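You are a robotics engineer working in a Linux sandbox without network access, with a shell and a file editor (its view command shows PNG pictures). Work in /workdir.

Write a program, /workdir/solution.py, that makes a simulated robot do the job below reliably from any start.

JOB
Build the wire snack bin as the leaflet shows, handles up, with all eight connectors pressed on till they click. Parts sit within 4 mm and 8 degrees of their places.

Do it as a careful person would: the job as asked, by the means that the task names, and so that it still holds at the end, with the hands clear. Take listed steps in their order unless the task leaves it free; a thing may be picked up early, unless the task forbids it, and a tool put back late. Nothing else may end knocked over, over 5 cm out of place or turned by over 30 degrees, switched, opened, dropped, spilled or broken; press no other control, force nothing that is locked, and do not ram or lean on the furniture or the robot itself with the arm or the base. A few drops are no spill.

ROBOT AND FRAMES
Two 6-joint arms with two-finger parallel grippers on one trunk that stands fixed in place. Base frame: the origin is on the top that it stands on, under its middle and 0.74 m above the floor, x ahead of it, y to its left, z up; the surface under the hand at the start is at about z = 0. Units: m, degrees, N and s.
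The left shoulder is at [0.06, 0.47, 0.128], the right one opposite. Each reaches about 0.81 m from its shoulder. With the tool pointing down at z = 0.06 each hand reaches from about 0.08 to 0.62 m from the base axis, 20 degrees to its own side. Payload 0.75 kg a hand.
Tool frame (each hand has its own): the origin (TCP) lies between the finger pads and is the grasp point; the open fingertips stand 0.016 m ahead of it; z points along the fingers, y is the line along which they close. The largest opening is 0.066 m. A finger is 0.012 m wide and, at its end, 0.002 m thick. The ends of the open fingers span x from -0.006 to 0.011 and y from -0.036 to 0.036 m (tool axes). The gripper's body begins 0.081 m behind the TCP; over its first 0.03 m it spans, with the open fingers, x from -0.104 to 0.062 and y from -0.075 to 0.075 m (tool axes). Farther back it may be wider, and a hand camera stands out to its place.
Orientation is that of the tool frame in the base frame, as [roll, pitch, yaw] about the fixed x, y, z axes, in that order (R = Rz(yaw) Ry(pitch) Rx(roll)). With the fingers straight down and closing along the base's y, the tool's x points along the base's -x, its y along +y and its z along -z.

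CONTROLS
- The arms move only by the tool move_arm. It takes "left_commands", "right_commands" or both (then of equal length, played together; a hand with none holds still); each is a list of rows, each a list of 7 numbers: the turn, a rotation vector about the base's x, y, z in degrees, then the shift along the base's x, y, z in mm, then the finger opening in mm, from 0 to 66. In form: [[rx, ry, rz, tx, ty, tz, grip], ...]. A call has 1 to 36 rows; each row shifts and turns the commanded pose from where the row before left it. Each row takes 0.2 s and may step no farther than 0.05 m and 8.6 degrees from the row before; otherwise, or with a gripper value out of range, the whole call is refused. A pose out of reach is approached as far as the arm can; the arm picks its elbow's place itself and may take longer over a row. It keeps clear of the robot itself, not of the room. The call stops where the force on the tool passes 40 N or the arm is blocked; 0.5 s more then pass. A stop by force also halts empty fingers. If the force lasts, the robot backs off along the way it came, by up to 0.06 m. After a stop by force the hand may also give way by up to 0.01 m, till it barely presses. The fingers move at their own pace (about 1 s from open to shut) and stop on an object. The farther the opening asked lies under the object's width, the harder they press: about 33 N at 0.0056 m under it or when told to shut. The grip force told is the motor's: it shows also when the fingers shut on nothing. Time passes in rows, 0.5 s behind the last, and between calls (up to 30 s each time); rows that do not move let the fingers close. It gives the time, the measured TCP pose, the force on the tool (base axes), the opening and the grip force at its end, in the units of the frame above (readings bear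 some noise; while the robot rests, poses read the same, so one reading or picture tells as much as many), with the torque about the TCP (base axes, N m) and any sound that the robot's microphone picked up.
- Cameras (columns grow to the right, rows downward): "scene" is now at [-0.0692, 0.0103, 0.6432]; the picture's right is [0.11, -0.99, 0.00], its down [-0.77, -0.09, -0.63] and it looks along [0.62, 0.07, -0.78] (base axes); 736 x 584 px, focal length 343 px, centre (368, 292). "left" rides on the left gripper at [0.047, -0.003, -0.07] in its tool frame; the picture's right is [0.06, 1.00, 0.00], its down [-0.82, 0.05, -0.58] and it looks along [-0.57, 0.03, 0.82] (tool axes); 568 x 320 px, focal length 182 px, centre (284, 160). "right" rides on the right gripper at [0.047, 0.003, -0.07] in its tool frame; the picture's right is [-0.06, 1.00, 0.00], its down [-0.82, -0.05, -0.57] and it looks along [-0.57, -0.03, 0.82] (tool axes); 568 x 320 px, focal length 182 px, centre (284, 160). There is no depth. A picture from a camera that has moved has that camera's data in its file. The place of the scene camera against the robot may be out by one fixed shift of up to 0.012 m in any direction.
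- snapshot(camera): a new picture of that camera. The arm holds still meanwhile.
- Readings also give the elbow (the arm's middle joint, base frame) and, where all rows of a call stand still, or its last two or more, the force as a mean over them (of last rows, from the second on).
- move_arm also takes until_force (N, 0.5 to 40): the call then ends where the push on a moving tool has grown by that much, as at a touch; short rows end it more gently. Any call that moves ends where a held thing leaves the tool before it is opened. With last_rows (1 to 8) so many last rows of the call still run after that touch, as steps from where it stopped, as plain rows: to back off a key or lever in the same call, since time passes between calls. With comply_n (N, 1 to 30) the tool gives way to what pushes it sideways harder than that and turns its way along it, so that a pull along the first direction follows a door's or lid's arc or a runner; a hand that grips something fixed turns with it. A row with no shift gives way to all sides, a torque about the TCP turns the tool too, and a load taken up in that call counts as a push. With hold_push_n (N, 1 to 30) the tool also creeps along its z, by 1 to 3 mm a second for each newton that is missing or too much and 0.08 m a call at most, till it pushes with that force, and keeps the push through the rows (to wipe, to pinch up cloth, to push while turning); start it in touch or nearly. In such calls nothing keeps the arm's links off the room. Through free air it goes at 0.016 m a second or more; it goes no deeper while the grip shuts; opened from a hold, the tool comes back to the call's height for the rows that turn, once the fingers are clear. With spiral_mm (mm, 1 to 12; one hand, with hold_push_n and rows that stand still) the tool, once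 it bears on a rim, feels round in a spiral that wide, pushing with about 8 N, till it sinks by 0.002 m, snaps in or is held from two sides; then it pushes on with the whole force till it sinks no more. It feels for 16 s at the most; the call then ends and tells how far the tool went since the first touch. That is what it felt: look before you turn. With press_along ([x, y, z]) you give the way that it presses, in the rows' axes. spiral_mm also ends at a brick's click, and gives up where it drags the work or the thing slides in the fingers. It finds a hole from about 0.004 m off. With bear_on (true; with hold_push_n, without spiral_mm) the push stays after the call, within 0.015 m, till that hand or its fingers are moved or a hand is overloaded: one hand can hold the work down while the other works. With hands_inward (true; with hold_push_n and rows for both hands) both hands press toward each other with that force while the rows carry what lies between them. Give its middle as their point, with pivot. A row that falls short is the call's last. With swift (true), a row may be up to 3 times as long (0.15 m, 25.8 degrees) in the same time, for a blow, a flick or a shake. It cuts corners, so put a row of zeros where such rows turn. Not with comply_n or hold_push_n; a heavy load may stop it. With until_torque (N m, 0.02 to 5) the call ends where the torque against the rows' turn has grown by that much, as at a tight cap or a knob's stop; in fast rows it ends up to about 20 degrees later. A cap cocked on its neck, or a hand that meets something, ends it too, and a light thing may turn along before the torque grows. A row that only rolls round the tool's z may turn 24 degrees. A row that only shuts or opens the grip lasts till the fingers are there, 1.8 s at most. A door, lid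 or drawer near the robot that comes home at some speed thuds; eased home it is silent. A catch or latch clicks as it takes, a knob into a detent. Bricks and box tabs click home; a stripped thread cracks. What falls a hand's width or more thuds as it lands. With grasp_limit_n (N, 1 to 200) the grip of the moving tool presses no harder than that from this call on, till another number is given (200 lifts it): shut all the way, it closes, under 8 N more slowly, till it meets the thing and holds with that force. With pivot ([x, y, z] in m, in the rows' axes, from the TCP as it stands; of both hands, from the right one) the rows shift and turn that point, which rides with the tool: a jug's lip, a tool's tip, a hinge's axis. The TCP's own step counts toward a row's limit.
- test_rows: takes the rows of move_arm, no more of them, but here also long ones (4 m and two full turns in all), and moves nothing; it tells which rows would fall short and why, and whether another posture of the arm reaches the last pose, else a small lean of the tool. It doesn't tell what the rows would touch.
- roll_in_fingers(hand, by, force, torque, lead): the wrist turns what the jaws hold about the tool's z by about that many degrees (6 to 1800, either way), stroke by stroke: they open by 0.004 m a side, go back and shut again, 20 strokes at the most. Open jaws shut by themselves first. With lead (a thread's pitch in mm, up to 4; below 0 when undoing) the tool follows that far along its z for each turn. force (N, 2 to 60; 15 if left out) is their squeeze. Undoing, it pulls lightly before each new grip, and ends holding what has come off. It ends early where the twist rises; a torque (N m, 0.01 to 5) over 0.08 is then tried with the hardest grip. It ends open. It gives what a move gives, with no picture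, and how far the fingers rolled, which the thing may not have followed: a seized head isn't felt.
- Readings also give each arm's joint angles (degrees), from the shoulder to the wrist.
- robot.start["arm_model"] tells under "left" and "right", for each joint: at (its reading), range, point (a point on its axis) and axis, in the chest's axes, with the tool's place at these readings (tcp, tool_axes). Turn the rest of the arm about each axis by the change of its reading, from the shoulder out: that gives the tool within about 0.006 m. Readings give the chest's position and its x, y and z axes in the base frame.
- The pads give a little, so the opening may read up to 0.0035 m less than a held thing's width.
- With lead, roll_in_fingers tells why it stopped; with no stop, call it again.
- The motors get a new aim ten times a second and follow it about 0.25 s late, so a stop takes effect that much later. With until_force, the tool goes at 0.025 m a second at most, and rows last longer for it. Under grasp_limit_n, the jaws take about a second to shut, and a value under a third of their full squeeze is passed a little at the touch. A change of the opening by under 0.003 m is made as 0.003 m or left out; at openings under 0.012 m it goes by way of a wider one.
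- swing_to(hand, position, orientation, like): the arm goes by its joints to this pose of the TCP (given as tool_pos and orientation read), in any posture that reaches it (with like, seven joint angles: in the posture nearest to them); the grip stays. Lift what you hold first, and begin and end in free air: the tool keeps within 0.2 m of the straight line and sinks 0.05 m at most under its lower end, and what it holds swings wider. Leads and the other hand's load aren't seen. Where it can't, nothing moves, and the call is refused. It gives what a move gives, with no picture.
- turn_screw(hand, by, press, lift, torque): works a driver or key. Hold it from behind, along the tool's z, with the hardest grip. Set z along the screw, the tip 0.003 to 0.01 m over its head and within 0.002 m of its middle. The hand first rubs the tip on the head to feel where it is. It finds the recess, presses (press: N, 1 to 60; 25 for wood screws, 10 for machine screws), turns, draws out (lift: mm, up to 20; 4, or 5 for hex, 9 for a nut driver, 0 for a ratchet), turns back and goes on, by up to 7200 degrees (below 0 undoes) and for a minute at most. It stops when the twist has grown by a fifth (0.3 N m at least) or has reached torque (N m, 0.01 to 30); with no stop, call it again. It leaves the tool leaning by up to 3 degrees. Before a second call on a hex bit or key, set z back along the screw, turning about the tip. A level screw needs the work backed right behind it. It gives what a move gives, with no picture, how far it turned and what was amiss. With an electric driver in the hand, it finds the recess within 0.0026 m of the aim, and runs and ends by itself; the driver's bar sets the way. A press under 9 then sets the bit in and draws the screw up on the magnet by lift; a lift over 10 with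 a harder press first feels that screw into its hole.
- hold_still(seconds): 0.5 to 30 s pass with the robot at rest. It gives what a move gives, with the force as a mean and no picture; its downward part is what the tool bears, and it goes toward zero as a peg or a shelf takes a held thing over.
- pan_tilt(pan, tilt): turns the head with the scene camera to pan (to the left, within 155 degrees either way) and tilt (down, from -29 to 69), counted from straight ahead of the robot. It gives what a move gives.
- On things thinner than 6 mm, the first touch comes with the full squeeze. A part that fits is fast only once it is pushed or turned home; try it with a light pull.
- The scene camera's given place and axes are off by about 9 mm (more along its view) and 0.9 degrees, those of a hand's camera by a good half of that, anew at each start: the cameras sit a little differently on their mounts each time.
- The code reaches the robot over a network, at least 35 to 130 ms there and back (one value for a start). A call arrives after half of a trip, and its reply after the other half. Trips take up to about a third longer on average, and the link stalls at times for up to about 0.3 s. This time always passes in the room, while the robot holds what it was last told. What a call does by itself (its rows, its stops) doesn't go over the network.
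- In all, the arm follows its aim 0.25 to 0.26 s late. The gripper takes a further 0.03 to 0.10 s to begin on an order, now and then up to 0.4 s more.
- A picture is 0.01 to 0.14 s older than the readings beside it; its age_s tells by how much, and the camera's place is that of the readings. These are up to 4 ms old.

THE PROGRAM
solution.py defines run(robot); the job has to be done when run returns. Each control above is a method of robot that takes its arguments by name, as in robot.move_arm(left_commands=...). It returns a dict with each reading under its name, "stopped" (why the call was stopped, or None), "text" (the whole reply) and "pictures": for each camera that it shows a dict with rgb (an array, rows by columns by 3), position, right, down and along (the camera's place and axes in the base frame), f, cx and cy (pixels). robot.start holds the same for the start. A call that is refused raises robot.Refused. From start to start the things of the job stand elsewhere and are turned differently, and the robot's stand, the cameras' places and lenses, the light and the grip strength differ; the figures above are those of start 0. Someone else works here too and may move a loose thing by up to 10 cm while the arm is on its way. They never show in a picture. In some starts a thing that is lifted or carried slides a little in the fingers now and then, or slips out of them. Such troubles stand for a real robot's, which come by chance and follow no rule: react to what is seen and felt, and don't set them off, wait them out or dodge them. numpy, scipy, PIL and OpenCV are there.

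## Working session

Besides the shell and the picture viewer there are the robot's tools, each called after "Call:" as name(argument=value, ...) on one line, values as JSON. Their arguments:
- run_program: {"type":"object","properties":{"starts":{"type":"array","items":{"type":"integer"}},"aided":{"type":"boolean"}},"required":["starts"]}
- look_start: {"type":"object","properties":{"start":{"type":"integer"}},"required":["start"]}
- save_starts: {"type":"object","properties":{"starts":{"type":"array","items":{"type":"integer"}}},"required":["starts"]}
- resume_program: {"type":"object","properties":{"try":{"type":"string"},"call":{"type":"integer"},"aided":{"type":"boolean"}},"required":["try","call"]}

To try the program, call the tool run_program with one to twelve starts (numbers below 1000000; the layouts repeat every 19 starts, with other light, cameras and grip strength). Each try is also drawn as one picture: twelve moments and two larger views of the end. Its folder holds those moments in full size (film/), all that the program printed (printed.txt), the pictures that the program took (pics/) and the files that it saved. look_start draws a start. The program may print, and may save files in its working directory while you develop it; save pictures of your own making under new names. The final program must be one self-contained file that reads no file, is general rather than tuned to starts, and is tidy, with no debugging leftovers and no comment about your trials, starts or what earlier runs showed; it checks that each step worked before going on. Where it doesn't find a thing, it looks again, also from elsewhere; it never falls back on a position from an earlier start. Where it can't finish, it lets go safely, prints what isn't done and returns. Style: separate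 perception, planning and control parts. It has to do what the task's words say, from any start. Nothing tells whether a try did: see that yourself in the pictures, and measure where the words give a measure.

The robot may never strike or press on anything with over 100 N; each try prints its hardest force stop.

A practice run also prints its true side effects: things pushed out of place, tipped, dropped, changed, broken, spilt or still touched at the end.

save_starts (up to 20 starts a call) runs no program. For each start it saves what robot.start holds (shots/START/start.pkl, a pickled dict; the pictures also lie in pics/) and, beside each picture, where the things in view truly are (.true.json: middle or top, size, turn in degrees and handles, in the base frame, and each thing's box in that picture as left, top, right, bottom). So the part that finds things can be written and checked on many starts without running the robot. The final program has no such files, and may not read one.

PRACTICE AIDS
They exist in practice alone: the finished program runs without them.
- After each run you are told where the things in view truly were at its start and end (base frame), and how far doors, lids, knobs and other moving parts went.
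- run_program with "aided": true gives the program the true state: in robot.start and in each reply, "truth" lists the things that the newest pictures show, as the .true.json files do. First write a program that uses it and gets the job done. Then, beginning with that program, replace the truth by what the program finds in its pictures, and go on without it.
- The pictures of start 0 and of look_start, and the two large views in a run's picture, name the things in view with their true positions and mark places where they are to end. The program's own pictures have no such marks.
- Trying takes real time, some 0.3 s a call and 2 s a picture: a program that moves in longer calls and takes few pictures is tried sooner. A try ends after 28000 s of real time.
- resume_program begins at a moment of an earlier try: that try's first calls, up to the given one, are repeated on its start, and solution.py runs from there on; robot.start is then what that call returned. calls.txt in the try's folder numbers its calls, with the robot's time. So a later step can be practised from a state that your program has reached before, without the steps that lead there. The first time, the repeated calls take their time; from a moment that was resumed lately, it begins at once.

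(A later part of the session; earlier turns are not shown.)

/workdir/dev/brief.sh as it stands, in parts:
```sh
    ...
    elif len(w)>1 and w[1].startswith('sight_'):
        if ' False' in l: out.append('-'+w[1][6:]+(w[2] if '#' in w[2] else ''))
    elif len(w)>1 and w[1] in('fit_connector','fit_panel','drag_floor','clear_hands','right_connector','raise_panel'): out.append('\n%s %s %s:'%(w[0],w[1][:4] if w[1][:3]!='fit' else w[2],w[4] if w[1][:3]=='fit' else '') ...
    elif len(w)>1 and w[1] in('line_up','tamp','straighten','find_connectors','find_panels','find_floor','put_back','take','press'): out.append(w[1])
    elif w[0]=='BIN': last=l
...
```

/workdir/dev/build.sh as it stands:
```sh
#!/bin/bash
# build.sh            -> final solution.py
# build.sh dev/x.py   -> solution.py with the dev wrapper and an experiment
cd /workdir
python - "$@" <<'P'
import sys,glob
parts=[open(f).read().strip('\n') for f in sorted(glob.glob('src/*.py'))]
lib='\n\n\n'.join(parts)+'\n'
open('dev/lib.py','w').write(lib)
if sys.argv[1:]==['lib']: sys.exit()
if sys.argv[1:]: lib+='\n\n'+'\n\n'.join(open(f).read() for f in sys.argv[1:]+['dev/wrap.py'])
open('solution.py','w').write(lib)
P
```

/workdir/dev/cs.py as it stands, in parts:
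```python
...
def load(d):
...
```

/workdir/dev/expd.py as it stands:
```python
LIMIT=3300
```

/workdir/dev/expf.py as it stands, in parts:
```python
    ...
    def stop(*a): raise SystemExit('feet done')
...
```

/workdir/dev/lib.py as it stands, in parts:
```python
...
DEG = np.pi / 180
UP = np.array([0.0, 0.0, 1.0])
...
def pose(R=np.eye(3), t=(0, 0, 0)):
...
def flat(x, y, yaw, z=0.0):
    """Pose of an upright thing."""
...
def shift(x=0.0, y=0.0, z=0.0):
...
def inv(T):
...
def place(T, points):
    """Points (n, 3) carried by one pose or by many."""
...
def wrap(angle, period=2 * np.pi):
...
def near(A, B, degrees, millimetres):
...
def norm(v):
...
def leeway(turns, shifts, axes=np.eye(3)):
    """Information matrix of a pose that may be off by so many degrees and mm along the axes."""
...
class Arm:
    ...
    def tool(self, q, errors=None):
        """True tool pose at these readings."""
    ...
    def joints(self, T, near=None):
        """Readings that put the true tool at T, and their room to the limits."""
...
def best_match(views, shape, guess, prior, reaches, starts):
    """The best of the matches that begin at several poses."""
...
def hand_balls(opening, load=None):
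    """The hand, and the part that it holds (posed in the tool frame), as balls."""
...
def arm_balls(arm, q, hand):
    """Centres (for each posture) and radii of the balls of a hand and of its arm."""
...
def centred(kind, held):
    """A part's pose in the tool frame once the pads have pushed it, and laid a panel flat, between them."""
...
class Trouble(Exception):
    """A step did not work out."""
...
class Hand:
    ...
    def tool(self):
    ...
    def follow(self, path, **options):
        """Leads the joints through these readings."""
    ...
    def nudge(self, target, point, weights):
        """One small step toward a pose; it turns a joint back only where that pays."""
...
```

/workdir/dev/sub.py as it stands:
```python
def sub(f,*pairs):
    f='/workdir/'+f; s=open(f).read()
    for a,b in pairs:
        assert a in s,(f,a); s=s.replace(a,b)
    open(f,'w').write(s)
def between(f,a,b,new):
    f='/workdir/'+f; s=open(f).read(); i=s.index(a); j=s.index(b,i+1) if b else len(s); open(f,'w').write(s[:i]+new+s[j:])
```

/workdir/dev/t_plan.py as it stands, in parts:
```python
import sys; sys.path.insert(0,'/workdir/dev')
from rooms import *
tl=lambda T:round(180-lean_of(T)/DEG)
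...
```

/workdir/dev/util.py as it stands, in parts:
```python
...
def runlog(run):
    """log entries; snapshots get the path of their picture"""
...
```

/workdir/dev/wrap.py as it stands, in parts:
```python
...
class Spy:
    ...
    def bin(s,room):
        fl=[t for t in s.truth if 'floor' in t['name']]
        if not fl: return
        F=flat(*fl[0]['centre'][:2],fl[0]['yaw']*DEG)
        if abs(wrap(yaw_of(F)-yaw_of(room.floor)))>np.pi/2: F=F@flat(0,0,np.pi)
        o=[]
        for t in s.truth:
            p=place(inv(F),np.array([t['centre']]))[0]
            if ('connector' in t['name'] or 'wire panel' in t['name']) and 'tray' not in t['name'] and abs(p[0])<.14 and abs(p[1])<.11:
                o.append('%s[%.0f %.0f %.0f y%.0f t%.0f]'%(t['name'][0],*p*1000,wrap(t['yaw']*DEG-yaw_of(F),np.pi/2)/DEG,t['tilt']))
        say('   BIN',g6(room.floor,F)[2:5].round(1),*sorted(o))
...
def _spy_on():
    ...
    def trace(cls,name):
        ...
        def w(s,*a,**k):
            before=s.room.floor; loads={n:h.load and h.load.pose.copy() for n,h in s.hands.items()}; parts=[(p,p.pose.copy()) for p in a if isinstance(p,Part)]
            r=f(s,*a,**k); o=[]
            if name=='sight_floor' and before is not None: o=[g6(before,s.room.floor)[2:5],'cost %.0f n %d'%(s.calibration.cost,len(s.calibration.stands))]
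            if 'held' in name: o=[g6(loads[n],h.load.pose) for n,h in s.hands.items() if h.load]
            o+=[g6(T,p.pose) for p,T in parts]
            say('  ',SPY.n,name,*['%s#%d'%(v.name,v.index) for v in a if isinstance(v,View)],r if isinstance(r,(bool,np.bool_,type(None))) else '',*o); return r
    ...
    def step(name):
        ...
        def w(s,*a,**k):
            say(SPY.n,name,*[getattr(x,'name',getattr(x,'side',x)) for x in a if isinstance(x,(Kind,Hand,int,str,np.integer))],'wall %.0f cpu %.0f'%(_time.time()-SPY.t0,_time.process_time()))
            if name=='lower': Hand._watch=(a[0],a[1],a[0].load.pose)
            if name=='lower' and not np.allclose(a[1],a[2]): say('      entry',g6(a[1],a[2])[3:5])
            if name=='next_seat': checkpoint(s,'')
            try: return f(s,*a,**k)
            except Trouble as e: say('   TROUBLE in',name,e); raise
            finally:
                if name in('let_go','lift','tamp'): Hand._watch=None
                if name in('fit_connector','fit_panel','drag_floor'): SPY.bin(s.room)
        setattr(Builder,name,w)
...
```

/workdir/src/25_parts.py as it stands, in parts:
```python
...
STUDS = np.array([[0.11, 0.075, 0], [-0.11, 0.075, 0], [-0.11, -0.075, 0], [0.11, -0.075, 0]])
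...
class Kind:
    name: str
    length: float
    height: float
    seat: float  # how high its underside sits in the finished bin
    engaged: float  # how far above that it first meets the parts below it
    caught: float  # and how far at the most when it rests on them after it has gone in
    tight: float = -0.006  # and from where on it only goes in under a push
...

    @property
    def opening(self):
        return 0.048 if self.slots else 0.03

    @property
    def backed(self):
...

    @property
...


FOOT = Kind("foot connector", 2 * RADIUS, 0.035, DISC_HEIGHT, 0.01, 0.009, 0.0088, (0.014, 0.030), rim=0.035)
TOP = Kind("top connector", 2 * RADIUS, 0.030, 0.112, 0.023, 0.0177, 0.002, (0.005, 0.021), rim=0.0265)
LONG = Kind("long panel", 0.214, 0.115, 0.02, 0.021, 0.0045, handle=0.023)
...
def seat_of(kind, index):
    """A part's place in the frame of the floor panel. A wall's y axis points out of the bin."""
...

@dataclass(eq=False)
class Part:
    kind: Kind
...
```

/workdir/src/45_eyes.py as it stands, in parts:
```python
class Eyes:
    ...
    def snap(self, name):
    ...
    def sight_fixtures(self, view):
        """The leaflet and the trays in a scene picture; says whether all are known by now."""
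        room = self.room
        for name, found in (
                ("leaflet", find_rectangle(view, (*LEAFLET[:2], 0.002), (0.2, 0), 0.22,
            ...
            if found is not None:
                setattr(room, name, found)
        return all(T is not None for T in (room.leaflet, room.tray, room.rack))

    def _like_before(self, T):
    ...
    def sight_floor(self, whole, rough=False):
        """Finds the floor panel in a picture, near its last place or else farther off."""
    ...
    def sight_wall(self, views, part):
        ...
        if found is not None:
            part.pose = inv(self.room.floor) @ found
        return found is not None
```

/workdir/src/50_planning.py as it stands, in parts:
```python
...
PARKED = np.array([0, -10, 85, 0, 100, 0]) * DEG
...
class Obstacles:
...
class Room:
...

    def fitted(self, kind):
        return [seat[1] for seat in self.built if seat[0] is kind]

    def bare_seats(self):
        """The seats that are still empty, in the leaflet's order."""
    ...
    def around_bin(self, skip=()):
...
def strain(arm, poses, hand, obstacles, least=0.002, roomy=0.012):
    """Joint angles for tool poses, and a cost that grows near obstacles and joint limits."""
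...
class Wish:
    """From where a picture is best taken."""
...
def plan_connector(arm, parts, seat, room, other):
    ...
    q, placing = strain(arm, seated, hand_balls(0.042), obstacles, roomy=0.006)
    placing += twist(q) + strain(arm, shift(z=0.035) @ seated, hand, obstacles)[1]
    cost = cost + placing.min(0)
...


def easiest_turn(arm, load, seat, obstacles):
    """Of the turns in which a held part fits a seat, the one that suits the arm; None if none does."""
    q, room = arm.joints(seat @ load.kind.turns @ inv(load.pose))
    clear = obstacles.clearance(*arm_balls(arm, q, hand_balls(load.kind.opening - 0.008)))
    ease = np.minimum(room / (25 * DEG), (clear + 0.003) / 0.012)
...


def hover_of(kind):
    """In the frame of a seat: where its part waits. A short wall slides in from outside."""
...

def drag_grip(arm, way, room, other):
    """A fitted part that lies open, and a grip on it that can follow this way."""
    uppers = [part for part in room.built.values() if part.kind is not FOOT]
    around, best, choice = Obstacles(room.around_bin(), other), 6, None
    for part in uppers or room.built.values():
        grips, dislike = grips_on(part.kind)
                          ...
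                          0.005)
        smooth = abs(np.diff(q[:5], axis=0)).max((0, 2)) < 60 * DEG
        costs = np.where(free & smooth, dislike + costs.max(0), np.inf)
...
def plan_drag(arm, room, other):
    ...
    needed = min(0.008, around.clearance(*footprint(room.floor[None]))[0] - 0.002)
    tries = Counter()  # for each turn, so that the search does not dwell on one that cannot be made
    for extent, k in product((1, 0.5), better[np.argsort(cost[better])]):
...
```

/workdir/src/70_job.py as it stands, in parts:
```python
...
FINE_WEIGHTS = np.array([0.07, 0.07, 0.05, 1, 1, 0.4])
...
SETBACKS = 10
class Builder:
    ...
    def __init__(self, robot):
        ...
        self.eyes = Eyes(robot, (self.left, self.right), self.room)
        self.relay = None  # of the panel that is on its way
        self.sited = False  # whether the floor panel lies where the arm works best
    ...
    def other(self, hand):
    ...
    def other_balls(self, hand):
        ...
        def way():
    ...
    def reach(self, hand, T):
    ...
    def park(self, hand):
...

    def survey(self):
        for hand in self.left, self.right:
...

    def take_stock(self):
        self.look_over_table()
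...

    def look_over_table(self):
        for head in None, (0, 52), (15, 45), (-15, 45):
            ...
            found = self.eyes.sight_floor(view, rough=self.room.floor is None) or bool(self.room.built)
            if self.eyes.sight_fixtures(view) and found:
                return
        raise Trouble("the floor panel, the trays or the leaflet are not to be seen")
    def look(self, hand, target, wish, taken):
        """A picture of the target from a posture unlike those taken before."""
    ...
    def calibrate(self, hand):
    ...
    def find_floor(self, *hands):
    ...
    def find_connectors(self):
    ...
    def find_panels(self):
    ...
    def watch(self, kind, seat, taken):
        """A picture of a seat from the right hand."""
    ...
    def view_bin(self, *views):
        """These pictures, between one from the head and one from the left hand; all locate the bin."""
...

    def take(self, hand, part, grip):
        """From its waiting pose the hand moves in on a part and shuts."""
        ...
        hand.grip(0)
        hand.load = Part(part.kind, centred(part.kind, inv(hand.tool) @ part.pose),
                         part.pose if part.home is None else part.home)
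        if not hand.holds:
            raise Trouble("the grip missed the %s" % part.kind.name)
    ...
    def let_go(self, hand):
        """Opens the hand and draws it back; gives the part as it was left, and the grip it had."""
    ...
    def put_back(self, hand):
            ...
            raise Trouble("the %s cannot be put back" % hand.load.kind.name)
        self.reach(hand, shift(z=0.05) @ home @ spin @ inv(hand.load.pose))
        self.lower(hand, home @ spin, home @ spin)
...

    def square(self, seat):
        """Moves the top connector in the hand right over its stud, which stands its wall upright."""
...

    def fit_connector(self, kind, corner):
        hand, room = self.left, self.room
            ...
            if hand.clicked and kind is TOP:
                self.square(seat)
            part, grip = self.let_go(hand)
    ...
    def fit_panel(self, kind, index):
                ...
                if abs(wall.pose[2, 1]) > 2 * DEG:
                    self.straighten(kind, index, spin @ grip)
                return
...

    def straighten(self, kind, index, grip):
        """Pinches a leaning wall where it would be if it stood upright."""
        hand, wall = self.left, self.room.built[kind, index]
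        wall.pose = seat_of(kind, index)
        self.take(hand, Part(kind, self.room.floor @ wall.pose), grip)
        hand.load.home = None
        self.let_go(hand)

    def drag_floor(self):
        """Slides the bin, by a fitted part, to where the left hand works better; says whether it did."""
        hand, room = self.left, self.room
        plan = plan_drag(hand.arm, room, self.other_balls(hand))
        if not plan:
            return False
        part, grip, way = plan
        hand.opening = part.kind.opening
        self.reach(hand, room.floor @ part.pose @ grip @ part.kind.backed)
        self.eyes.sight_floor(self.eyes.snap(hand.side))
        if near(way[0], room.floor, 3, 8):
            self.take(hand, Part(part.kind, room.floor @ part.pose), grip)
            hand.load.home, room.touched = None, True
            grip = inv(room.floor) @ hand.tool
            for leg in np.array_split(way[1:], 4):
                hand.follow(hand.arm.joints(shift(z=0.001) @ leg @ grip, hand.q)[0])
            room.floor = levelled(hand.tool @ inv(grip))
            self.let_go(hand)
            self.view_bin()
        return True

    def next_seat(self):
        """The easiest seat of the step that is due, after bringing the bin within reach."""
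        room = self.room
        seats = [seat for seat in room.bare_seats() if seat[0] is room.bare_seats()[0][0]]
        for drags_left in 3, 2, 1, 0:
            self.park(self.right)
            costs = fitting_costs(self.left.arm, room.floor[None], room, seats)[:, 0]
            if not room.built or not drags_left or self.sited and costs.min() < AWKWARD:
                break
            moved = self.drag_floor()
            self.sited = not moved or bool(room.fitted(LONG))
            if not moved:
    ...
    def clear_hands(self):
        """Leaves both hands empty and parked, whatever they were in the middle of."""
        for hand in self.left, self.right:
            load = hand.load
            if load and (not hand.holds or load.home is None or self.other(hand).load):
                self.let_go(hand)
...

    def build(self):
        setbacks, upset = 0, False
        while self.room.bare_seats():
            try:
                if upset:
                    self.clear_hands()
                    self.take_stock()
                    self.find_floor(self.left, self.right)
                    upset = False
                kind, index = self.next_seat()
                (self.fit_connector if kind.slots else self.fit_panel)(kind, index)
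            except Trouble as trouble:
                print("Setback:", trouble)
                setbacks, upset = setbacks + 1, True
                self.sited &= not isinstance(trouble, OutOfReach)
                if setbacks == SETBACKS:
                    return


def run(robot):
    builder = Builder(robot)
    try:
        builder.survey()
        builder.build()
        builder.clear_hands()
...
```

```bash
cd /workdir; bash dev/brief.sh 013_start19 | cut -c1-250 | head -20; cat runs/013_start19/printed.txt | head -20; grep -l "slipped\|leaves the tool\|left the tool" runs/*/trace.txt; grep -h "^   !" runs/01[3-6]*/trace.txt | sed 's/^ *! [0-9]* //' | sed 's/[-0-9.]\+/N/g' | cut -c1-140 | sort | uniq -c | sort -rn | head -20
```

```text
find_panels find_connectors 
41 foot 1: take line_up press <snap> 
70 drag : -floorleft#23 take find_floor 
85 drag : 
85 foot 0: take line_up press tamp press <snap> 
127 foot 2: take line_up press <snap> 
154 foot 3: -connectorleft#31 find_connectors take line_up <172 stopped in row 25 (left hand): the held thing left the tool; the commanded pose is n> 
   TROUBLE in line_up the left arm was stopped on its way
 
172 clea : find_panels find_connectors find_floor 
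195 foot 3: 
   TROUBLE in fetch_connector no foot connector is to be seen
 
195 clea : find_panels find_connectors find_floor 
216 foot 3: 
   TROUBLE in fetch_connector no foot connector is to be seen
 
216 clea : find_panels find_connectors find_floor 
243 foot 3: 
   TROUBLE in fetch_connector no foot connector is to be seen
Setback: the left arm was stopped on its way
Setback: no foot connector is to be seen
Setback: no foot connector is to be seen
Setback: no foot connector is to be seen
Setback: no foot connector is to be seen
Setback: no foot connector is to be seen
Setback: no foot connector is to be seen
Setback: no foot connector is to be seen
Setback: no foot connector is to be seen
Setback: no foot connector is to be seen
Not done: a foot connector is not fitted; a long panel is not fitted; a long panel is not fitted; a short panel is not fitted; a short panel is not fitted; a top connector is not fitted; a top connector is not fitted; a top connector is not fitted; a top connector is not fitted
calls 370 pics 128 wall 751 cpu 120
runs/013_start19/trace.txt
runs/013_start22/trace.txt
runs/016_start59/trace.txt
    186 heard: snap
     20 right hand out of reach, approached as far as the arm can: row N (row N: joint N at its end (N is at the shoulder); short by N m and N degre
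      7 right hand out of reach, approached as far as the arm can: row N (row N: the arm is stretched; short by N m and N degrees)
      2 the right forearm leant on something, up to N N
      1 stopped in row N (right hand): the force on the tool passed its limit at N N (the readings are from after the stop); the commanded pose is n
      1 stopped in row N (left hand): the held thing left the tool; the commanded pose is now the measured one
      1 left hand out of reach, approached as far as the arm can: row N (row N: joint N at its end (N is at the shoulder); short by N m and N degree
      1 heard: snap | stopped in row N (left hand): the held thing left the tool; the commanded pose is now the measured one
```

```bash
cd /workdir; dev/py dev/t_calls.py 013_start19 163 175 left foot | cut -c1-220; grep -n -B6 -A6 "held thing left" runs/013_start22/trace.txt | cut -c1-160; dev/py - <<'E'
from util import *
L=runlog('013_start19')
for e in L:
    if e[1]=='move_arm' and e[0]==172: print(len(e[2]['left_commands'])); print(np.cumsum(np.array(e[2]['left_commands'])[:,3:6],0)[[0,5,10,15,20,24]]); print([t for t in e[3]['truth'] if 'foot' in t['name']][-4:])
E
```

```text
163 36 [535. 361.  79.] w 0.0477 g 0.0 [-3.9, 1.7, 0.0] None None [('foot conn', array([530., 263.,  24.]), 2), ('foot conn', array([530., 377.,  22.]), 0)]
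164 1 [535. 361.  79.] w 0.0477 g 0.1 [-3.8, 1.3, 0.2] None None [('foot conn', array([530., 263.,  24.]), 2), ('foot conn', array([530., 377.,  22.]), 0)]
165 snap {'camera': 'left'}
166 2 [533. 369.  62.] w 0.0477 g 0.0 [0.5, 0.0, 1.9] None None [('foot conn', array([530., 263.,  24.]), 2), ('foot conn', array([530., 377.,  22.]), 0)]
167 3 [530. 378.  44.] w 0.0477 g 0.1 [5.5, -2.8, 0.1] None None [('foot conn', array([530., 263.,  24.]), 2), ('foot conn', array([530., 377.,  22.]), 0)]
168 1 [530. 379.  41.] w 0.0477 g 0.1 [4.7, -2.1, -0.3] None None [('foot conn', array([530., 263.,  24.]), 2), ('foot conn', array([530., 377.,  22.]), 0)]
169 1 [530. 380.  40.] w 0.0477 g 0.2 [4.9, -2.3, -0.2] None None [('foot conn', array([530., 263.,  24.]), 2), ('foot conn', array([530., 377.,  22.]), 0)]
170 1 [530. 380.  40.] w 0.035 g 27.0 [6.9, -2.9, 1.1] None None [('foot conn', array([530., 263.,  24.]), 2), ('foot conn', array([530., 378.,  22.]), 0)]
171 5 [531. 380.  86.] w 0.035 g 27.0 [-0.4, -0.1, -2.8] None None [('foot conn', array([530., 263.,  24.]), 2), ('foot conn', array([530., 378.,  68.]), 0)]
172 25 [542. 117.  82.] w 0.0 g 21.4 [1.0, -0.7, 1.4] stopped in row 25 (left hand): the held thing left the tool; the commanded pose is now the measured one None [('foot conn', array([592., 157.,  18.]), 90)]
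173 1 [542. 118.  81.] w 0.0485 g 0.0 [-1.4, 0.5, -0.8] None None [('foot conn', array([592., 159.,  18.]), 90)]
174 5 [529. 120. 120.] w 0.0485 g 0.0 [1.1, -1.4, -1.0] None None [('foot conn', array([592., 159.,  18.]), 90)]
175 15 [375. 466. 326.] w 0.0485 g 0.1 [2.9, -1.2, 1.8] None None []
246-236 take left wall 360 cpu 23
247-241 press left wall 365 cpu 23
248-      242 [  1.51   0.15   2.69 -26.31  14.96  -2.84] F [ 4.6 -1.8 11.6] w 30.7
249-      243 [  1.4   -0.39   3.08 -26.66  15.25  -3.15] F [ 12.2 -11.6  20. ] w 30.7
250-      244 [  1.32  -0.68  -4.09 -28.08  18.75  -3.57] F [ 5.4 -7.7  7.3] w 28.5
251-      245 [  1.17  -0.58  -4.96 -28.6   19.76  -3.55] F [ 7.5 -6.6 19. ] w 28.2
252:   ! 246 heard: snap | stopped in row 3 (left hand): the held thing left the tool; the commanded pose is now the measured one
253-      246 [  2.18   1.53   5.84 -40.85  16.72 -14.83] F [ 0.5 -0.4  5.1] w 0.0
254-      247 [  1.09   1.33   0.83 -41.89  20.34 -14.94] F [ 5.  -6.9  3.8] w 0.0
255-      248 [  0.83   1.3    1.03 -38.87  18.22  -4.88] F [-2.2  2.3  0.1] w 0.0
256-248 let_go left wall 378 cpu 23
257-      249 [  0.56   1.11   0.95 -37.95  17.1   -3.89] F [ 2.4 -2.5  0.6] w 47.7
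258-      250 [  0.43   1.18   0.96 -49.1   23.44  36.95] F [ 3.6 -3.2 -0.3] w 47.7
25
[[   0.75    0.14   26.7 ]
 [   0.78  -12.73   52.22]
 [  16.75  -77.26   26.17]
 [  22.63 -147.13    3.04]
 [  17.25 -220.22  -17.03]
 [   8.3  -264.64  -27.58]]
[{'name': 'foot connector', 'centre': [0.53, 0.263, 0.024], 'size': [0.036, 0.036, 0.035], 'yaw': 92.0, 'tilt': 2, 'foot_top_z': [0.006, 0.042]}, {'name': 'foot connector', 'centre': [0.311, 0.249, 0.024], 'size': [0.036, 0.036, 0.035], 'yaw': -85.0, 'tilt': 1, 'foot_top_z': [0.006, 0.042]}, {'name': 'foot connector', 'centre': [0.592, 0.157, 0.018], 'size': [0.036, 0.036, 0.035], 'yaw': 105.0, 'tilt': 90, 'foot_top_z': [-0.003, 0.039]}, {'name': 'foot connector', 'centre': [0.32, 0.1, 0.024], 'size': [0.036, 0.036, 0.035], 'yaw': -177.0, 'tilt': 1, 'foot_top_z': [0.006, 0.042]}]
```

```bash
cd /workdir; cat > /tmp/e1.py <<'E'
import sys; sys.path.insert(0,'/workdir/dev')
from sub import sub, between
sub('src/25_parts.py',('''@dataclass(eq=False)
class Part:''','''def inward(seat, by):
    """A seat moved toward the bin's long axis: the long walls have play, and only that way a stop."""
    return shift(y=-by * np.sign(seat[1, 3])) @ seat


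@dataclass(eq=False)
class Part:'''))
sub('src/50_planning.py',
('strain(arm, shift(z=0.035) @ seated, hand, obstacles)[1]','strain(arm, hover_of(kind) @ seated, hand, obstacles)[1]'),
('''    q, room = arm.joints(seat @ load.kind.turns @ inv(load.pose))
''','''    tools = seat @ load.kind.turns @ inv(load.pose)
    q, room = arm.joints(tools)
    room = np.minimum(room, arm.joints(seat @ hover_of(load.kind) @ inv(seat) @ tools)[1])
'''),
('''def drag_grip(arm, way, room, other):
    """A fitted part that lies open, and a grip on it that can follow this way."""
    uppers = [part for part in room.built.values() if part.kind is not FOOT]
    around, best, choice = Obstacles(room.around_bin(), other), 6, None
    for part in uppers or room.built.values():''','''def plan_hold(arm, parts, way, room, other):
    """One of these fitted parts and a grip on it that can follow the floor panel's way, or None."""
    around, best, choice = Obstacles(room.around_bin(), other), 6, None
    for part in parts:'''),
('abs(np.diff(q[:5], axis=0)).max((0, 2)) < 60 * DEG','abs(np.diff(q[:len(held)], axis=0)).max((0, 2), initial=0) < 60 * DEG'),
('''    tries = Counter()''','''    parts = [part for part in room.built.values() if part.kind is not FOOT or not room.fitted(LONG)]
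    tries = Counter()'''),
('drag_grip(arm, way, room, other)\n            if choice','plan_hold(arm, parts, way, room, other)\n            if choice'),
('''    def fitted(self, kind):''','''    @property
    def surveyed(self):
        return all(T is not None for T in (self.floor, self.leaflet, self.tray, self.rack))

    def fitted(self, kind):'''))
sub('src/45_eyes.py',('''            part.pose = inv(self.room.floor) @ found
        return found is not None''','''            part.pose = inv(self.room.floor) @ found
        return found is not None

    def sight_top(self, views, corner):
        """How far outward of its stud a fitted top connector stands, or None if it is not made out."""
        seat = self.room.floor @ seat_of(TOP, corner)
        found = best_match(views, partial(connector_outline, TOP), seat,
                           leeway([1, 0.5, 1], [2, 3, 0.7], seat[:3, :3]), (3, 2, 1.5),
                           [seat @ shift(y=y) for y in (-0.003, 0, 0.003)])
        if found.share < 0.6 or found.count < 50:
            return None
        return (inv(seat) @ found.pose @ shift(z=TOP.height / 2))[1, 3] * np.sign(STUDS[corner, 1])'''))
f='src/70_job.py'
between(f,'    def survey(self):','    def take_stock(self):','''    def raise_hands(self):
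        for hand in self.left, self.right:
            steps = np.arange(0, 60, 2) * DEG
            lifts = hand.q - np.outer(steps, [0, 1, 0, 0, 0, 0])
            lifts[:, 2] += np.minimum(steps, max(60 * DEG - hand.q[2], 0))
            high = lifts[np.argmax(hand.arm.tool(lifts)[:, 2, 3] > 0.33)]
            hand.follow([high, high, np.r_[0, high[1:]], PARKED])

    def survey(self):
        """Finds out where everything is, and at first how the arms and cameras truly stand."""
        self.look_over_table()
        if self.uncalibrated:
            for hand in self.uncalibrated[:]:
                self.calibrate(hand)
                self.uncalibrated.remove(hand)
                self.park(hand)
            self.look_over_table()
        else:
            self.find_floor(self.left, self.right)
            self.park(self.left)
        if any(not kind.slots for kind, _ in self.room.bare_seats()):
            self.find_panels()
        self.park(self.right)
        if self.room.bare_seats():
            self.find_connectors()

''')
between(f,'    def take_stock(self):','    def look_over_table(self):','')
between(f,'    def square(self, seat):','    def fit_connector','''    def square(self, corner):
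        """Moves the top connector in the hand over its stud, which stands its long wall upright."""
        hand, grip = self.left, inv(self.left.load.pose)
        seat = (self.room.floor @ inward(seat_of(TOP, corner), 0.001))[:3, 3]
        for _ in range(4):
            top = hand.tool @ hand.load.pose
            if norm(top[:2, 3] - seat[:2]) < 0.001 and top[2, 3] < seat[2] + 0.0012:
                break
            goal = pose(top[:3, :3], np.minimum(seat, [np.inf, np.inf, top[2, 3] - 0.0005]))
            hand.nudge(goal @ grip, goal[:3, 3], FINE_WEIGHTS)

''')
between(f,'    def straighten(self','    def drag_floor','''    def pinch(self, hand, wall, upright, grip):
        """Pinches a leaning wall where it should stand, and lets go again."""
        wall.pose = upright
        self.take(hand, Part(wall.kind, self.room.floor @ upright), grip)
        hand.load.home = None
        self.let_go(hand)

    def straighten(self, index, press):
        """Stands a long wall upright with whichever hand gets at it, pressing it in by so much."""
        room, wall = self.room, self.room.built[LONG, index]
        upright = inward(seat_of(LONG, index), press)
        for hand in self.left, self.right:
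            self.park(self.other(hand))
            plan = plan_hold(hand.arm, [wall], room.floor[None], room, self.other_balls(hand))
            if plan:
                hand.opening = LONG.opening
                self.reach(hand, room.floor @ upright @ plan[1] @ LONG.backed)
                floor = room.floor
                self.eyes.sight_floor(self.eyes.snap("scene"))
                if near(floor, room.floor, 2, 5):
                    self.pinch(hand, wall, upright, plan[1])
                return
        raise Trouble("no hand gets at a leaning wall")

    def true_up(self):
        """Measures the top connectors, and straightens a long wall that has come to lean with them."""
        room, lefts, rights = self.room, [], []
        press, leans = {0: 0.0012, 2: 0.0012}, {}
        for _ in range(6):
            self.park(self.right)
            self.look(self.left, room.floor[:3, 3] + 0.09 * UP, Wish((0.2, 0.25, 0.3), (45, 90)), lefts)
            views = self.view_bin(self.watch(TOP, room.floor, rights))
            for corner in range(4):
                lean = self.eyes.sight_top(views, corner)
                if lean is not None:
                    leans[corner // 2 * 2] = max(lean, leans.get(corner // 2 * 2, 0), key=abs)
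            index = max(leans, key=lambda wall: abs(leans[wall]), default=None)
            if leans and not -0.003 < leans[index] < 0.0022:
                self.straighten(index, press[index])
                press[index] += 0.4 * leans[index]
                leans = {}
            elif len(leans) == 2:
                return
        self.doubts.append("a long wall may lean")

''')
between(f,'    def build(self):','def run(robot):','''    def build(self):
        """Works through the steps; after a setback it empties its hands and looks at all anew."""
        self.raise_hands()
        for _ in range(SETBACKS):
            try:
                self.clear_hands()
                self.survey()
                while self.room.bare_seats():
                    kind, index = self.next_seat()
                    (self.fit_connector if kind.slots else self.fit_panel)(kind, index)
                return self.true_up()
            except (Trouble, self.robot.Refused) as trouble:
                print("Setback:", trouble)
                self.sited &= not isinstance(trouble, OutOfReach)
        self.doubts.append("the walls are not checked")


''')
sub(f,('''        builder.survey()
''',''),('''    except Trouble as trouble:
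        print("Stopped''','''    except (Trouble, robot.Refused) as trouble:
        print("Stopped'''),
('self.square(seat)','self.square(corner)'),
('self.straighten(kind, index, spin @ grip)','self.pinch(hand, wall, seat_of(kind, index), spin @ grip)'),
('''        self.relay = None''','''        self.uncalibrated = [self.right, self.left]
        self.relay = None'''),
('''in the middle of."""
''','''in the middle of."""
        if not self.room.surveyed:
            return
'''),
('self.reach(hand, shift(z=0.05) @ home @ spin @ inv(hand.load.pose))','self.reach(hand, shift(z=0.04) @ home @ spin @ inv(hand.load.pose))'),
('''            if self.eyes.sight_fixtures(view) and found:''','''            self.eyes.sight_fixtures(view)
            if found and self.room.surveyed:'''))
sub('src/45_eyes.py',('''The leaflet and the trays in a scene picture; says whether all are known by now."""
        room = self.room
''','''Finds the leaflet and the trays in a scene picture."""
'''),('''                setattr(room, name, found)
        return all(T is not None for T in (room.leaflet, room.tray, room.rack))
''','''                setattr(self.room, name, found)
'''))
E
python /tmp/e1.py && bash dev/build.sh lib; cat dev/t_plan.py | head -60; cat src/40_calibration.py
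```

```text
import sys; sys.path.insert(0,'/workdir/dev')
from rooms import *
tl=lambda T:round(180-lean_of(T)/DEG)
LIM=float(sys.argv[1])
for n in map(int,sys.argv[2:]) if sys.argv[2:] else range(19):
    R,A,B=room_of(n%19); rng=np.random.default_rng(n)
    if n>=19:
        for X in A,B: X.errors=rng.normal(size=len(X.SPREAD))*X.SPREAD
        for k in 'leaflet','tray','rack': setattr(R,k,nudged(getattr(R,k),np.r_[0,0,rng.normal()*DEG,rng.normal(size=2)*.004,0]))
    R.rack_known=True; other=arm_balls(B,PARKED,hand_balls(.066)); o=[]; t0=time.time(); sited=False; failed=0
    def drag():
        for i in range(3):
            p=plan_drag(A,R,other)
            if not p: o.append('nodrag'); break
            o.append('DRAG(%s t%d %s)'%(p[0].kind.name[:4],tl(p[1]),np.round(g6(R.floor,p[2][-1])[2:5]).astype(int))); R.floor=p[2][-1]
            if due().min()<LIM and R.fitted(LONG): break
    def due():
        s=R.bare_seats(); s=[x for x in s if x[0] is s[0][0]]
        return fitting_costs(A,R.floor[None],R,s)[:,0]
    for it in range(16):
        if not R.bare_seats(): break
        if R.built and (not sited or due().min()>LIM or failed): drag(); sited=True
        c=due(); kind,i=R.bare_seats()[c.argmin()]; parts=[p for p in R.loose if p.kind is kind]
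        if kind.slots: p=plan_connector(A,parts,R.floor@seat_of(kind,i),R,other); part=p and p[0]; t=p and tl(p[1])
        else: p=plan_panel(B,A,parts,R.floor@seat_of(kind,i),R); part=p and p.part; t=p and '%d@%d/%d%s'%(tl(p.grips['left']),p.grips['left'][0,3]*1000,tl(p.grips['right']),'F'*int(p.grips['right'][0,0]>0))
        failed=not p; o.append('%s%d:%.1f/%s'%(kind.name[0],i,c.min(),t))
        if p: R.loose.remove(part); R.built[kind,i]=Part(kind,seat_of(kind,i))
    print(n,n%19,*o,'LEFT' if R.bare_seats() else '','%.0fs'%(time.time()-t0),flush=True)
class Calibration:
    """Fits the errors of the arms and cameras to all sightings of the floor panel and fingers."""

    UNMODELLED = np.linalg.inv(leeway(0.07, 0.3))
    AT_ODDS = 50  # a rise in the squared misfit that noise does not explain
    TELLING = 120  # marks that a sighting needs to prove that the panel has moved

    def __init__(self, rigs):
        self.rigs = rigs
        self.stands = np.zeros((0, 3))  # x, y and yaw of each place where the panel has lain
        self.sightings = []
        self.fingers = {}
        self.cost = 0.0

    def _weight(self, found):
        return np.linalg.cholesky(np.linalg.inv(np.linalg.inv(found.information)
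                                                + self.UNMODELLED)).T

    def add_fingers(self, name, mount, found):
        self.fingers[name] = inv(mount) @ found.pose, self._weight(found)
        self._accept(*self._fit(self.sightings, self.stands))

    def add_floor(self, name, view, found, moved):
        """Takes in a sighting and gives the panel's pose, or None if the sighting cannot be true."""
        elsewhere = np.vstack([self.stands, [*found.pose[:2, 3], yaw_of(found.pose)]])
        options = [self.stands, elsewhere] if found.count > self.TELLING else [self.stands]
        for stands in [elsewhere] if moved or not self.sightings else options:
            sightings = self.sightings + [(name, view.told, inv(view.camera) @ found.pose,
                                           self._weight(found), len(stands) - 1)]
            values, cost = self._fit(sightings, stands)
            if cost < self.cost + self.AT_ODDS:
                self.sightings = sightings
                self._accept(values, cost)
                return flat(*self.stands[-1])
        return None

    def _split(self, values):
        *errors, stands = np.split(values, np.cumsum([len(r.SPREAD) for r in self.rigs.values()]))
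        return dict(zip(self.rigs, errors)), stands.reshape(-1, 3)

    def _accept(self, values, cost):
        errors, self.stands = self._split(values)
        self.cost = cost
        for name, rig in self.rigs.items():
            rig.errors = errors[name]

    def _fit(self, sightings, stands):
        stacks = {name: [np.array(column) for column in zip(*(s[1:] for s in sightings
                                                              if s[0] == name))]
                  for name in self.rigs if any(s[0] == name for s in sightings)}
        spread = np.concatenate([rig.SPREAD for rig in self.rigs.values()])

        def misses(values):
            errors, places = self._split(values)
            parts = [values[:len(spread)] / spread]
            for name, (told, seen, weight, stand) in stacks.items():
                floors = self.rigs[name].camera(told, errors[name]) @ seen
                parts.append((weight @ gap(flat(*places[stand].T), floors)[..., None]).ravel())
            for name, (seen, weight) in self.fingers.items():
                parts.append(weight @ gap(np.eye(4), self.rigs[name].mount(errors[name]) @ seen))
            return np.concatenate(parts)

        values = np.concatenate([rig.errors for rig in self.rigs.values()] + [stands.ravel()])
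        for _ in range(3):
            miss = misses(values)
            slope = np.array([misses(values + step) - miss for step in 1e-6 * np.eye(len(values))])
            step = np.linalg.lstsq(slope.T / 1e-6, -miss, rcond=None)[0]
            values = values + step
            if abs(step).max() < 0.003:
                break
        return values, (misses(values) ** 2).sum()
```

```bash
cd /workdir; cat > /tmp/e2.py <<'E'
import sys; sys.path.insert(0,'/workdir/dev')
from sub import sub, between
sub('src/70_job.py',('''                self.eyes.sight_floor(self.eyes.snap("scene"))
                if near(floor, room.floor, 2, 5):''','''                for camera in "scene", hand.side:
                    self.eyes.sight_floor(self.eyes.snap(camera))
                if near(floor, room.floor, 2, 5):'''),
('''        wall.pose = upright
''','''        wall.pose, self.room.touched = upright, True
'''))
sub('dev/t_plan.py',("    print(n,n%19","""    for i in 0,2:
        if (LONG,i) in R.built:
            ps=[plan_hold(X,[R.built[LONG,i]],R.floor[None],R,arm_balls(Y,PARKED,hand_balls(.066))) for X,Y in((A,B),(B,A))]; o.append('hold%d:%s'%(i,'/'.join(str(p and tl(p[1])) for p in ps)))
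    print(n,n%19"""))
E
python /tmp/e2.py; bash dev/build.sh lib; (python dev/t_plan.py 3.6 0 1 2 3 4 5 6 7 8 9 > /tmp/a.txt & python dev/t_plan.py 3.6 10 11 12 13 14 15 16 17 18 > /tmp/b.txt; wait); cat /tmp/a.txt /tmp/b.txt | awk '{s=$1; for(i=3;i<=NF;i++) if ($i ~ /^(t[0-9]:|hold|LEFT|DRAG|nodrag)/ || $i ~ /None/) s=s" "$i; print s}' | cut -c1-200
```

```text
0 DRAG(foot nodrag t0:0.7/20 t2:0.7/20 t3:0.7/20 t1:0.7/20 hold0:10/None hold2:10/None
1 DRAG(foot nodrag t0:0.7/20 t1:0.7/20 t3:0.7/20 t2:0.7/20 hold0:10/26 hold2:10/None
2 DRAG(foot nodrag t1:0.7/20 t2:0.7/20 t3:0.7/20 t0:0.7/20 hold0:10/None hold2:10/26
3 DRAG(foot nodrag t1:0.7/20 t2:0.7/20 t3:0.7/20 t0:0.8/20 hold0:18/None hold2:10/None
4 DRAG(foot nodrag DRAG(shor t3:0.7/20 t2:1.1/28 t0:1.3/28 DRAG(top t1:0.7/20 hold0:26/None hold2:18/26
5 DRAG(foot nodrag t0:0.7/20 t1:0.7/20 t2:0.7/20 t3:0.7/20 hold0:10/None hold2:10/None
6 DRAG(foot nodrag t0:0.7/20 t1:0.7/20 t2:0.7/20 t3:0.7/20 hold0:10/26 hold2:10/None
7 DRAG(foot nodrag t0:0.7/20 t1:0.7/20 t2:0.7/20 t3:0.7/20 hold0:10/None hold2:10/None
8 DRAG(foot nodrag t0:0.7/20 t2:0.7/20 t3:0.7/20 t1:3.3/28 hold0:26/None hold2:10/None
9 DRAG(foot nodrag t0:0.7/20 t1:0.7/20 t2:0.7/20 t3:0.7/20 hold0:10/None hold2:10/26
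10 DRAG(foot nodrag DRAG(shor t1:0.7/20 t0:0.8/20 DRAG(shor t2:0.7/20 DRAG(top t3:0.7/20 hold0:10/26 hold2:26/None
11 DRAG(foot nodrag t0:0.7/20 t1:0.7/20 t2:0.7/20 t3:0.7/20 hold0:10/None hold2:10/None
12 DRAG(foot nodrag t1:0.7/20 t2:0.7/20 t3:0.7/20 t0:1.0/20 hold0:10/None hold2:10/26
13 DRAG(foot nodrag t0:0.7/20 t1:0.7/20 t2:0.7/20 t3:0.7/20 hold0:10/None hold2:10/None
14 DRAG(foot nodrag t0:0.7/20 t1:0.7/20 t3:0.7/20 t2:0.7/20 hold0:10/26 hold2:10/None
15 DRAG(foot nodrag t0:0.7/20 t2:0.7/20 t3:0.7/20 DRAG(shor t1:0.7/20 hold0:None/None hold2:10/26
16 DRAG(foot nodrag t0:0.7/20 t1:0.7/20 t2:0.7/20 t3:0.7/20 hold0:10/None hold2:10/None
17 DRAG(foot nodrag t0:0.7/20 t1:0.7/20 t3:0.7/12 t2:0.7/20 hold0:10/26 hold2:18/None
18 DRAG(foot nodrag t0:0.7/20 t1:0.7/20 t2:0.7/20 t3:1.2/20 hold0:10/None hold2:26/None
```

```bash
cd /workdir; cat > /tmp/e3.py <<'E'
import sys; sys.path.insert(0,'/workdir/dev')
from sub import sub, between
f='src/70_job.py'
between(f,'    def pinch(self','    def drag_floor','''    def straighten(self, kind, index, grip):
        """Pinches a leaning wall where it would be if it stood upright."""
        wall = self.room.built[kind, index]
        wall.pose = seat_of(kind, index)
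        self.take(self.left, Part(kind, self.room.floor @ wall.pose), grip, fitted=True)
        self.let_go(self.left)

    def take_fitted(self, part, grip):
        """Takes hold of a part of the bin; says whether the bin was still where it had been."""
        hand, room, floor = self.left, self.room, self.room.floor
        hand.opening = part.kind.opening
        self.reach(hand, floor @ part.pose @ grip @ part.kind.backed)
        self.view_bin()
        if near(floor, room.floor, 3, 8):
            self.take(hand, Part(part.kind, room.floor @ part.pose), grip, fitted=True)
        return bool(hand.load)

    def right_wall(self, corners, lean, press):
        """Takes a leaning long wall by one of its tops, and moves that so far inward of its stud."""
        hand, room = self.left, self.room
        self.park(self.right)
        tops = {room.built[TOP, corner]: seat_of(TOP, corner) for corner in corners}
        for top, seat in tops.items():
            top.pose = inward(seat, -lean)
        plan = plan_hold(hand.arm, tops, room.floor[None], room, self.other_balls(hand))
        if not plan:
            raise Trouble("the hand does not get at a leaning wall")
        if self.take_fitted(*plan):
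            self.square(inward(tops[plan[0]], press))
            self.let_go(hand)

    def true_up(self):
        """Measures the top connectors, and rights a long wall that has come to lean with them."""
        room, lefts, rights = self.room, [], []
        unchecked = {(0, 1): 0.0015, (2, 3): 0.0015}  # each wall's corners, and how far to press it in
        for _ in range(7):
            self.park(self.right)
            self.look(self.left, room.floor[:3, 3] + 0.09 * UP, Wish((0.2, 0.25, 0.3), (45, 90)), lefts)
            views, sound = self.view_bin(self.watch(TOP, room.floor, rights)), 0
            for corners in unchecked:
                lean = self.eyes.sight_lean(views, corners)
                if lean is not None and not -0.003 < lean < 0.0022:
                    self.right_wall(corners, lean, unchecked[corners])
                    unchecked[corners] += 0.4 * lean
                    break
                sound += lean is not None
            if sound == 2:
                return
        self.doubts.append("a long wall may lean")

''')
sub(f,('''self.pinch(hand, wall, seat_of(kind, index), spin @ grip)''','self.straighten(kind, index, spin @ grip)'),
('''    def take(self, hand, part, grip):''','''    def take(self, hand, part, grip, fitted=False):'''),
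('''        hand.load = Part(part.kind, centred(part.kind, inv(hand.tool) @ part.pose),
                         part.pose if part.home is None else part.home)
''','''        home = None if fitted else part.pose if part.home is None else part.home
        hand.load = Part(part.kind, centred(part.kind, inv(hand.tool) @ part.pose), home)
        self.room.touched |= fitted
'''),
('''    def square(self, corner):
        """Moves the top connector in the hand over its stud, which stands its long wall upright."""''','''    def square(self, seat):
        """Moves a fitted top connector to a place in the bin; its long wall leans along with it."""'''),
('''(self.room.floor @ inward(seat_of(TOP, corner), 0.001))[:3, 3]''','(self.room.floor @ seat)[:3, 3]'),
('self.square(corner)','self.square(inward(seat_of(TOP, corner), 0.001))'),
('''        hand.opening = part.kind.opening
        self.reach(hand, room.floor @ part.pose @ grip @ part.kind.backed)
        self.eyes.sight_floor(self.eyes.snap(hand.side))
        if near(way[0], room.floor, 3, 8):
            self.take(hand, Part(part.kind, room.floor @ part.pose), grip)
            hand.load.home, room.touched = None, True
''','''        if self.take_fitted(part, grip):
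'''))
sub(f,('unchecked','walls')) if False else None
s=open(f).read().replace('unchecked','presses'); open(f,'w').write(s)
between('src/45_eyes.py','    def sight_top(self','@@END@@','') if False else None
s=open('src/45_eyes.py').read(); s=s[:s.index('    def sight_top(self')]+'''    def sight_lean(self, views, corners):
        """How far the tops of a long wall stand outward of their studs; None if neither is made out."""
        leans = []
        for corner in corners:
            seat = self.room.floor @ seat_of(TOP, corner)
            found = best_match(views, partial(connector_outline, TOP), seat,
                               leeway([1, 0.5, 1], [2, 3, 0.7], seat[:3, :3]), (3, 2, 1.5),
                               [seat @ shift(y=y) for y in (-0.003, 0, 0.003)])
            if found.share > 0.6 and found.count > 50:
                middle = inv(self.room.floor) @ found.pose @ shift(z=TOP.height / 2)
                leans.append(abs(middle[1, 3]) - STUDS[0, 1])
        return max(leans, key=abs, default=None)
'''; open('src/45_eyes.py','w').write(s)
sub('dev/t_plan.py',("""        if (LONG,i) in R.built:
            ps=[plan_hold(X,[R.built[LONG,i]],R.floor[None],R,arm_balls(Y,PARKED,hand_balls(.066))) for X,Y in((A,B),(B,A))]; o.append('hold%d:%s'%(i,'/'.join(str(p and tl(p[1])) for p in ps)))""","""        if not R.bare_seats():
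            ps=[plan_hold(A,[R.built[TOP,k]],R.floor[None],R,other) for k in(i,i+1)]; o.append('hold%d:%s'%(i,'/'.join(str(p and tl(p[1])) for p in ps)))"""))
sub('dev/wrap.py',("            if 'held' in name:","            if name=='sight_lean': o=[a[1],r and round(r*1000,1)]\n            if 'held' in name:"),
("in('fit_connector','fit_panel','drag_floor'): SPY.bin","in('fit_connector','fit_panel','drag_floor','right_wall','true_up'): SPY.bin"),
("""        o=[]
        for t in s.truth:""","""        o=[]; ft=np.array([t['centre'] for t in s.truth if 'foot' in t['name']]); 
        if len(ft)==4:
            P=place(F,STUDS); ft=np.array([ft[norm(ft-p).argmin()] for p in P])
            if norm(ft-P)[:].max()<.03: d=ft[0]+ft[3]-ft[1]-ft[2]; F=flat(*ft.mean(0)[:2],np.arctan2(d[1],d[0]))
        for t in s.truth:"""))
sub('dev/brief.sh',("'drag_floor','clear_hands',","'drag_floor','clear_hands','true_up',"),("in('line_up','tamp',","in('line_up','right_wall',"),("        if ' False' in l:","        if 'sight_lean' in l: out.append('lean='+w[-1])\n        if ' False' in l:"))
E
python /tmp/e3.py; bash dev/build.sh lib; (python dev/t_plan.py 3.6 0 4 8 12 15 18 23 27 29 34 > /tmp/a.txt & python dev/t_plan.py 3.6 10 17 42 46 48 53 61 65 67 72 > /tmp/b.txt; wait); cat /tmp/a.txt /tmp/b.txt | awk '{s=$1; for(i=3;i<=NF;i++) if ($i ~ /^(hold|LEFT)/ || $i ~ /None/) s=s" "$i; print s}' | cut -c1-200
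```

```text
0 hold0:20/20 hold2:20/20
4 hold0:None/20 hold2:20/28
8 hold0:20/None hold2:20/20
12 hold0:20/20 hold2:20/20
15 hold0:None/20 hold2:20/28
18 hold0:20/20 hold2:20/20
23 hold0:20/28 hold2:None/20
27 hold0:20/28 hold2:20/20
29 hold0:20/28 hold2:None/20
34 hold0:20/None hold2:20/20
10 hold0:20/28 hold2:None/20
17 hold0:20/20 hold2:20/20
42 hold0:None/20 hold2:20/28
46 hold0:20/28 hold2:20/20
48 hold0:20/28 hold2:None/20
53 hold0:None/20 hold2:20/28
61 hold0:20/28 hold2:None/20
65 hold0:20/None hold2:20/20
67 hold0:20/None hold2:None/20
72 hold0:None/20 hold2:20/28
```

```bash
cd /workdir; bash dev/build.sh dev/expd.py; cat /tmp/smoke.py | head -30; python -c "import ast;ast.parse(open('solution.py').read())"; free -m | head -2
```

```text
import sys,pickle; sys.path.insert(0,'/workdir/dev')
from lib import *
for s in range(19):
    st=pickle.load(open(f'/workdir/shots/{s}/start.pkl','rb'))
    class R:
        start=st
        def snapshot(s,camera): return st
        def pan_tilt(s,**k): print('pan',end=' ')
    b=Builder(R())
    try: b.look_over_table(); print(s,b.room.floor[:2,3].round(3),end='; ')
    except Trouble as e: print(s,e)
               total        used        free      shared  buff/cache   available
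Mem:            3984         358        3377          13         487        3626
```

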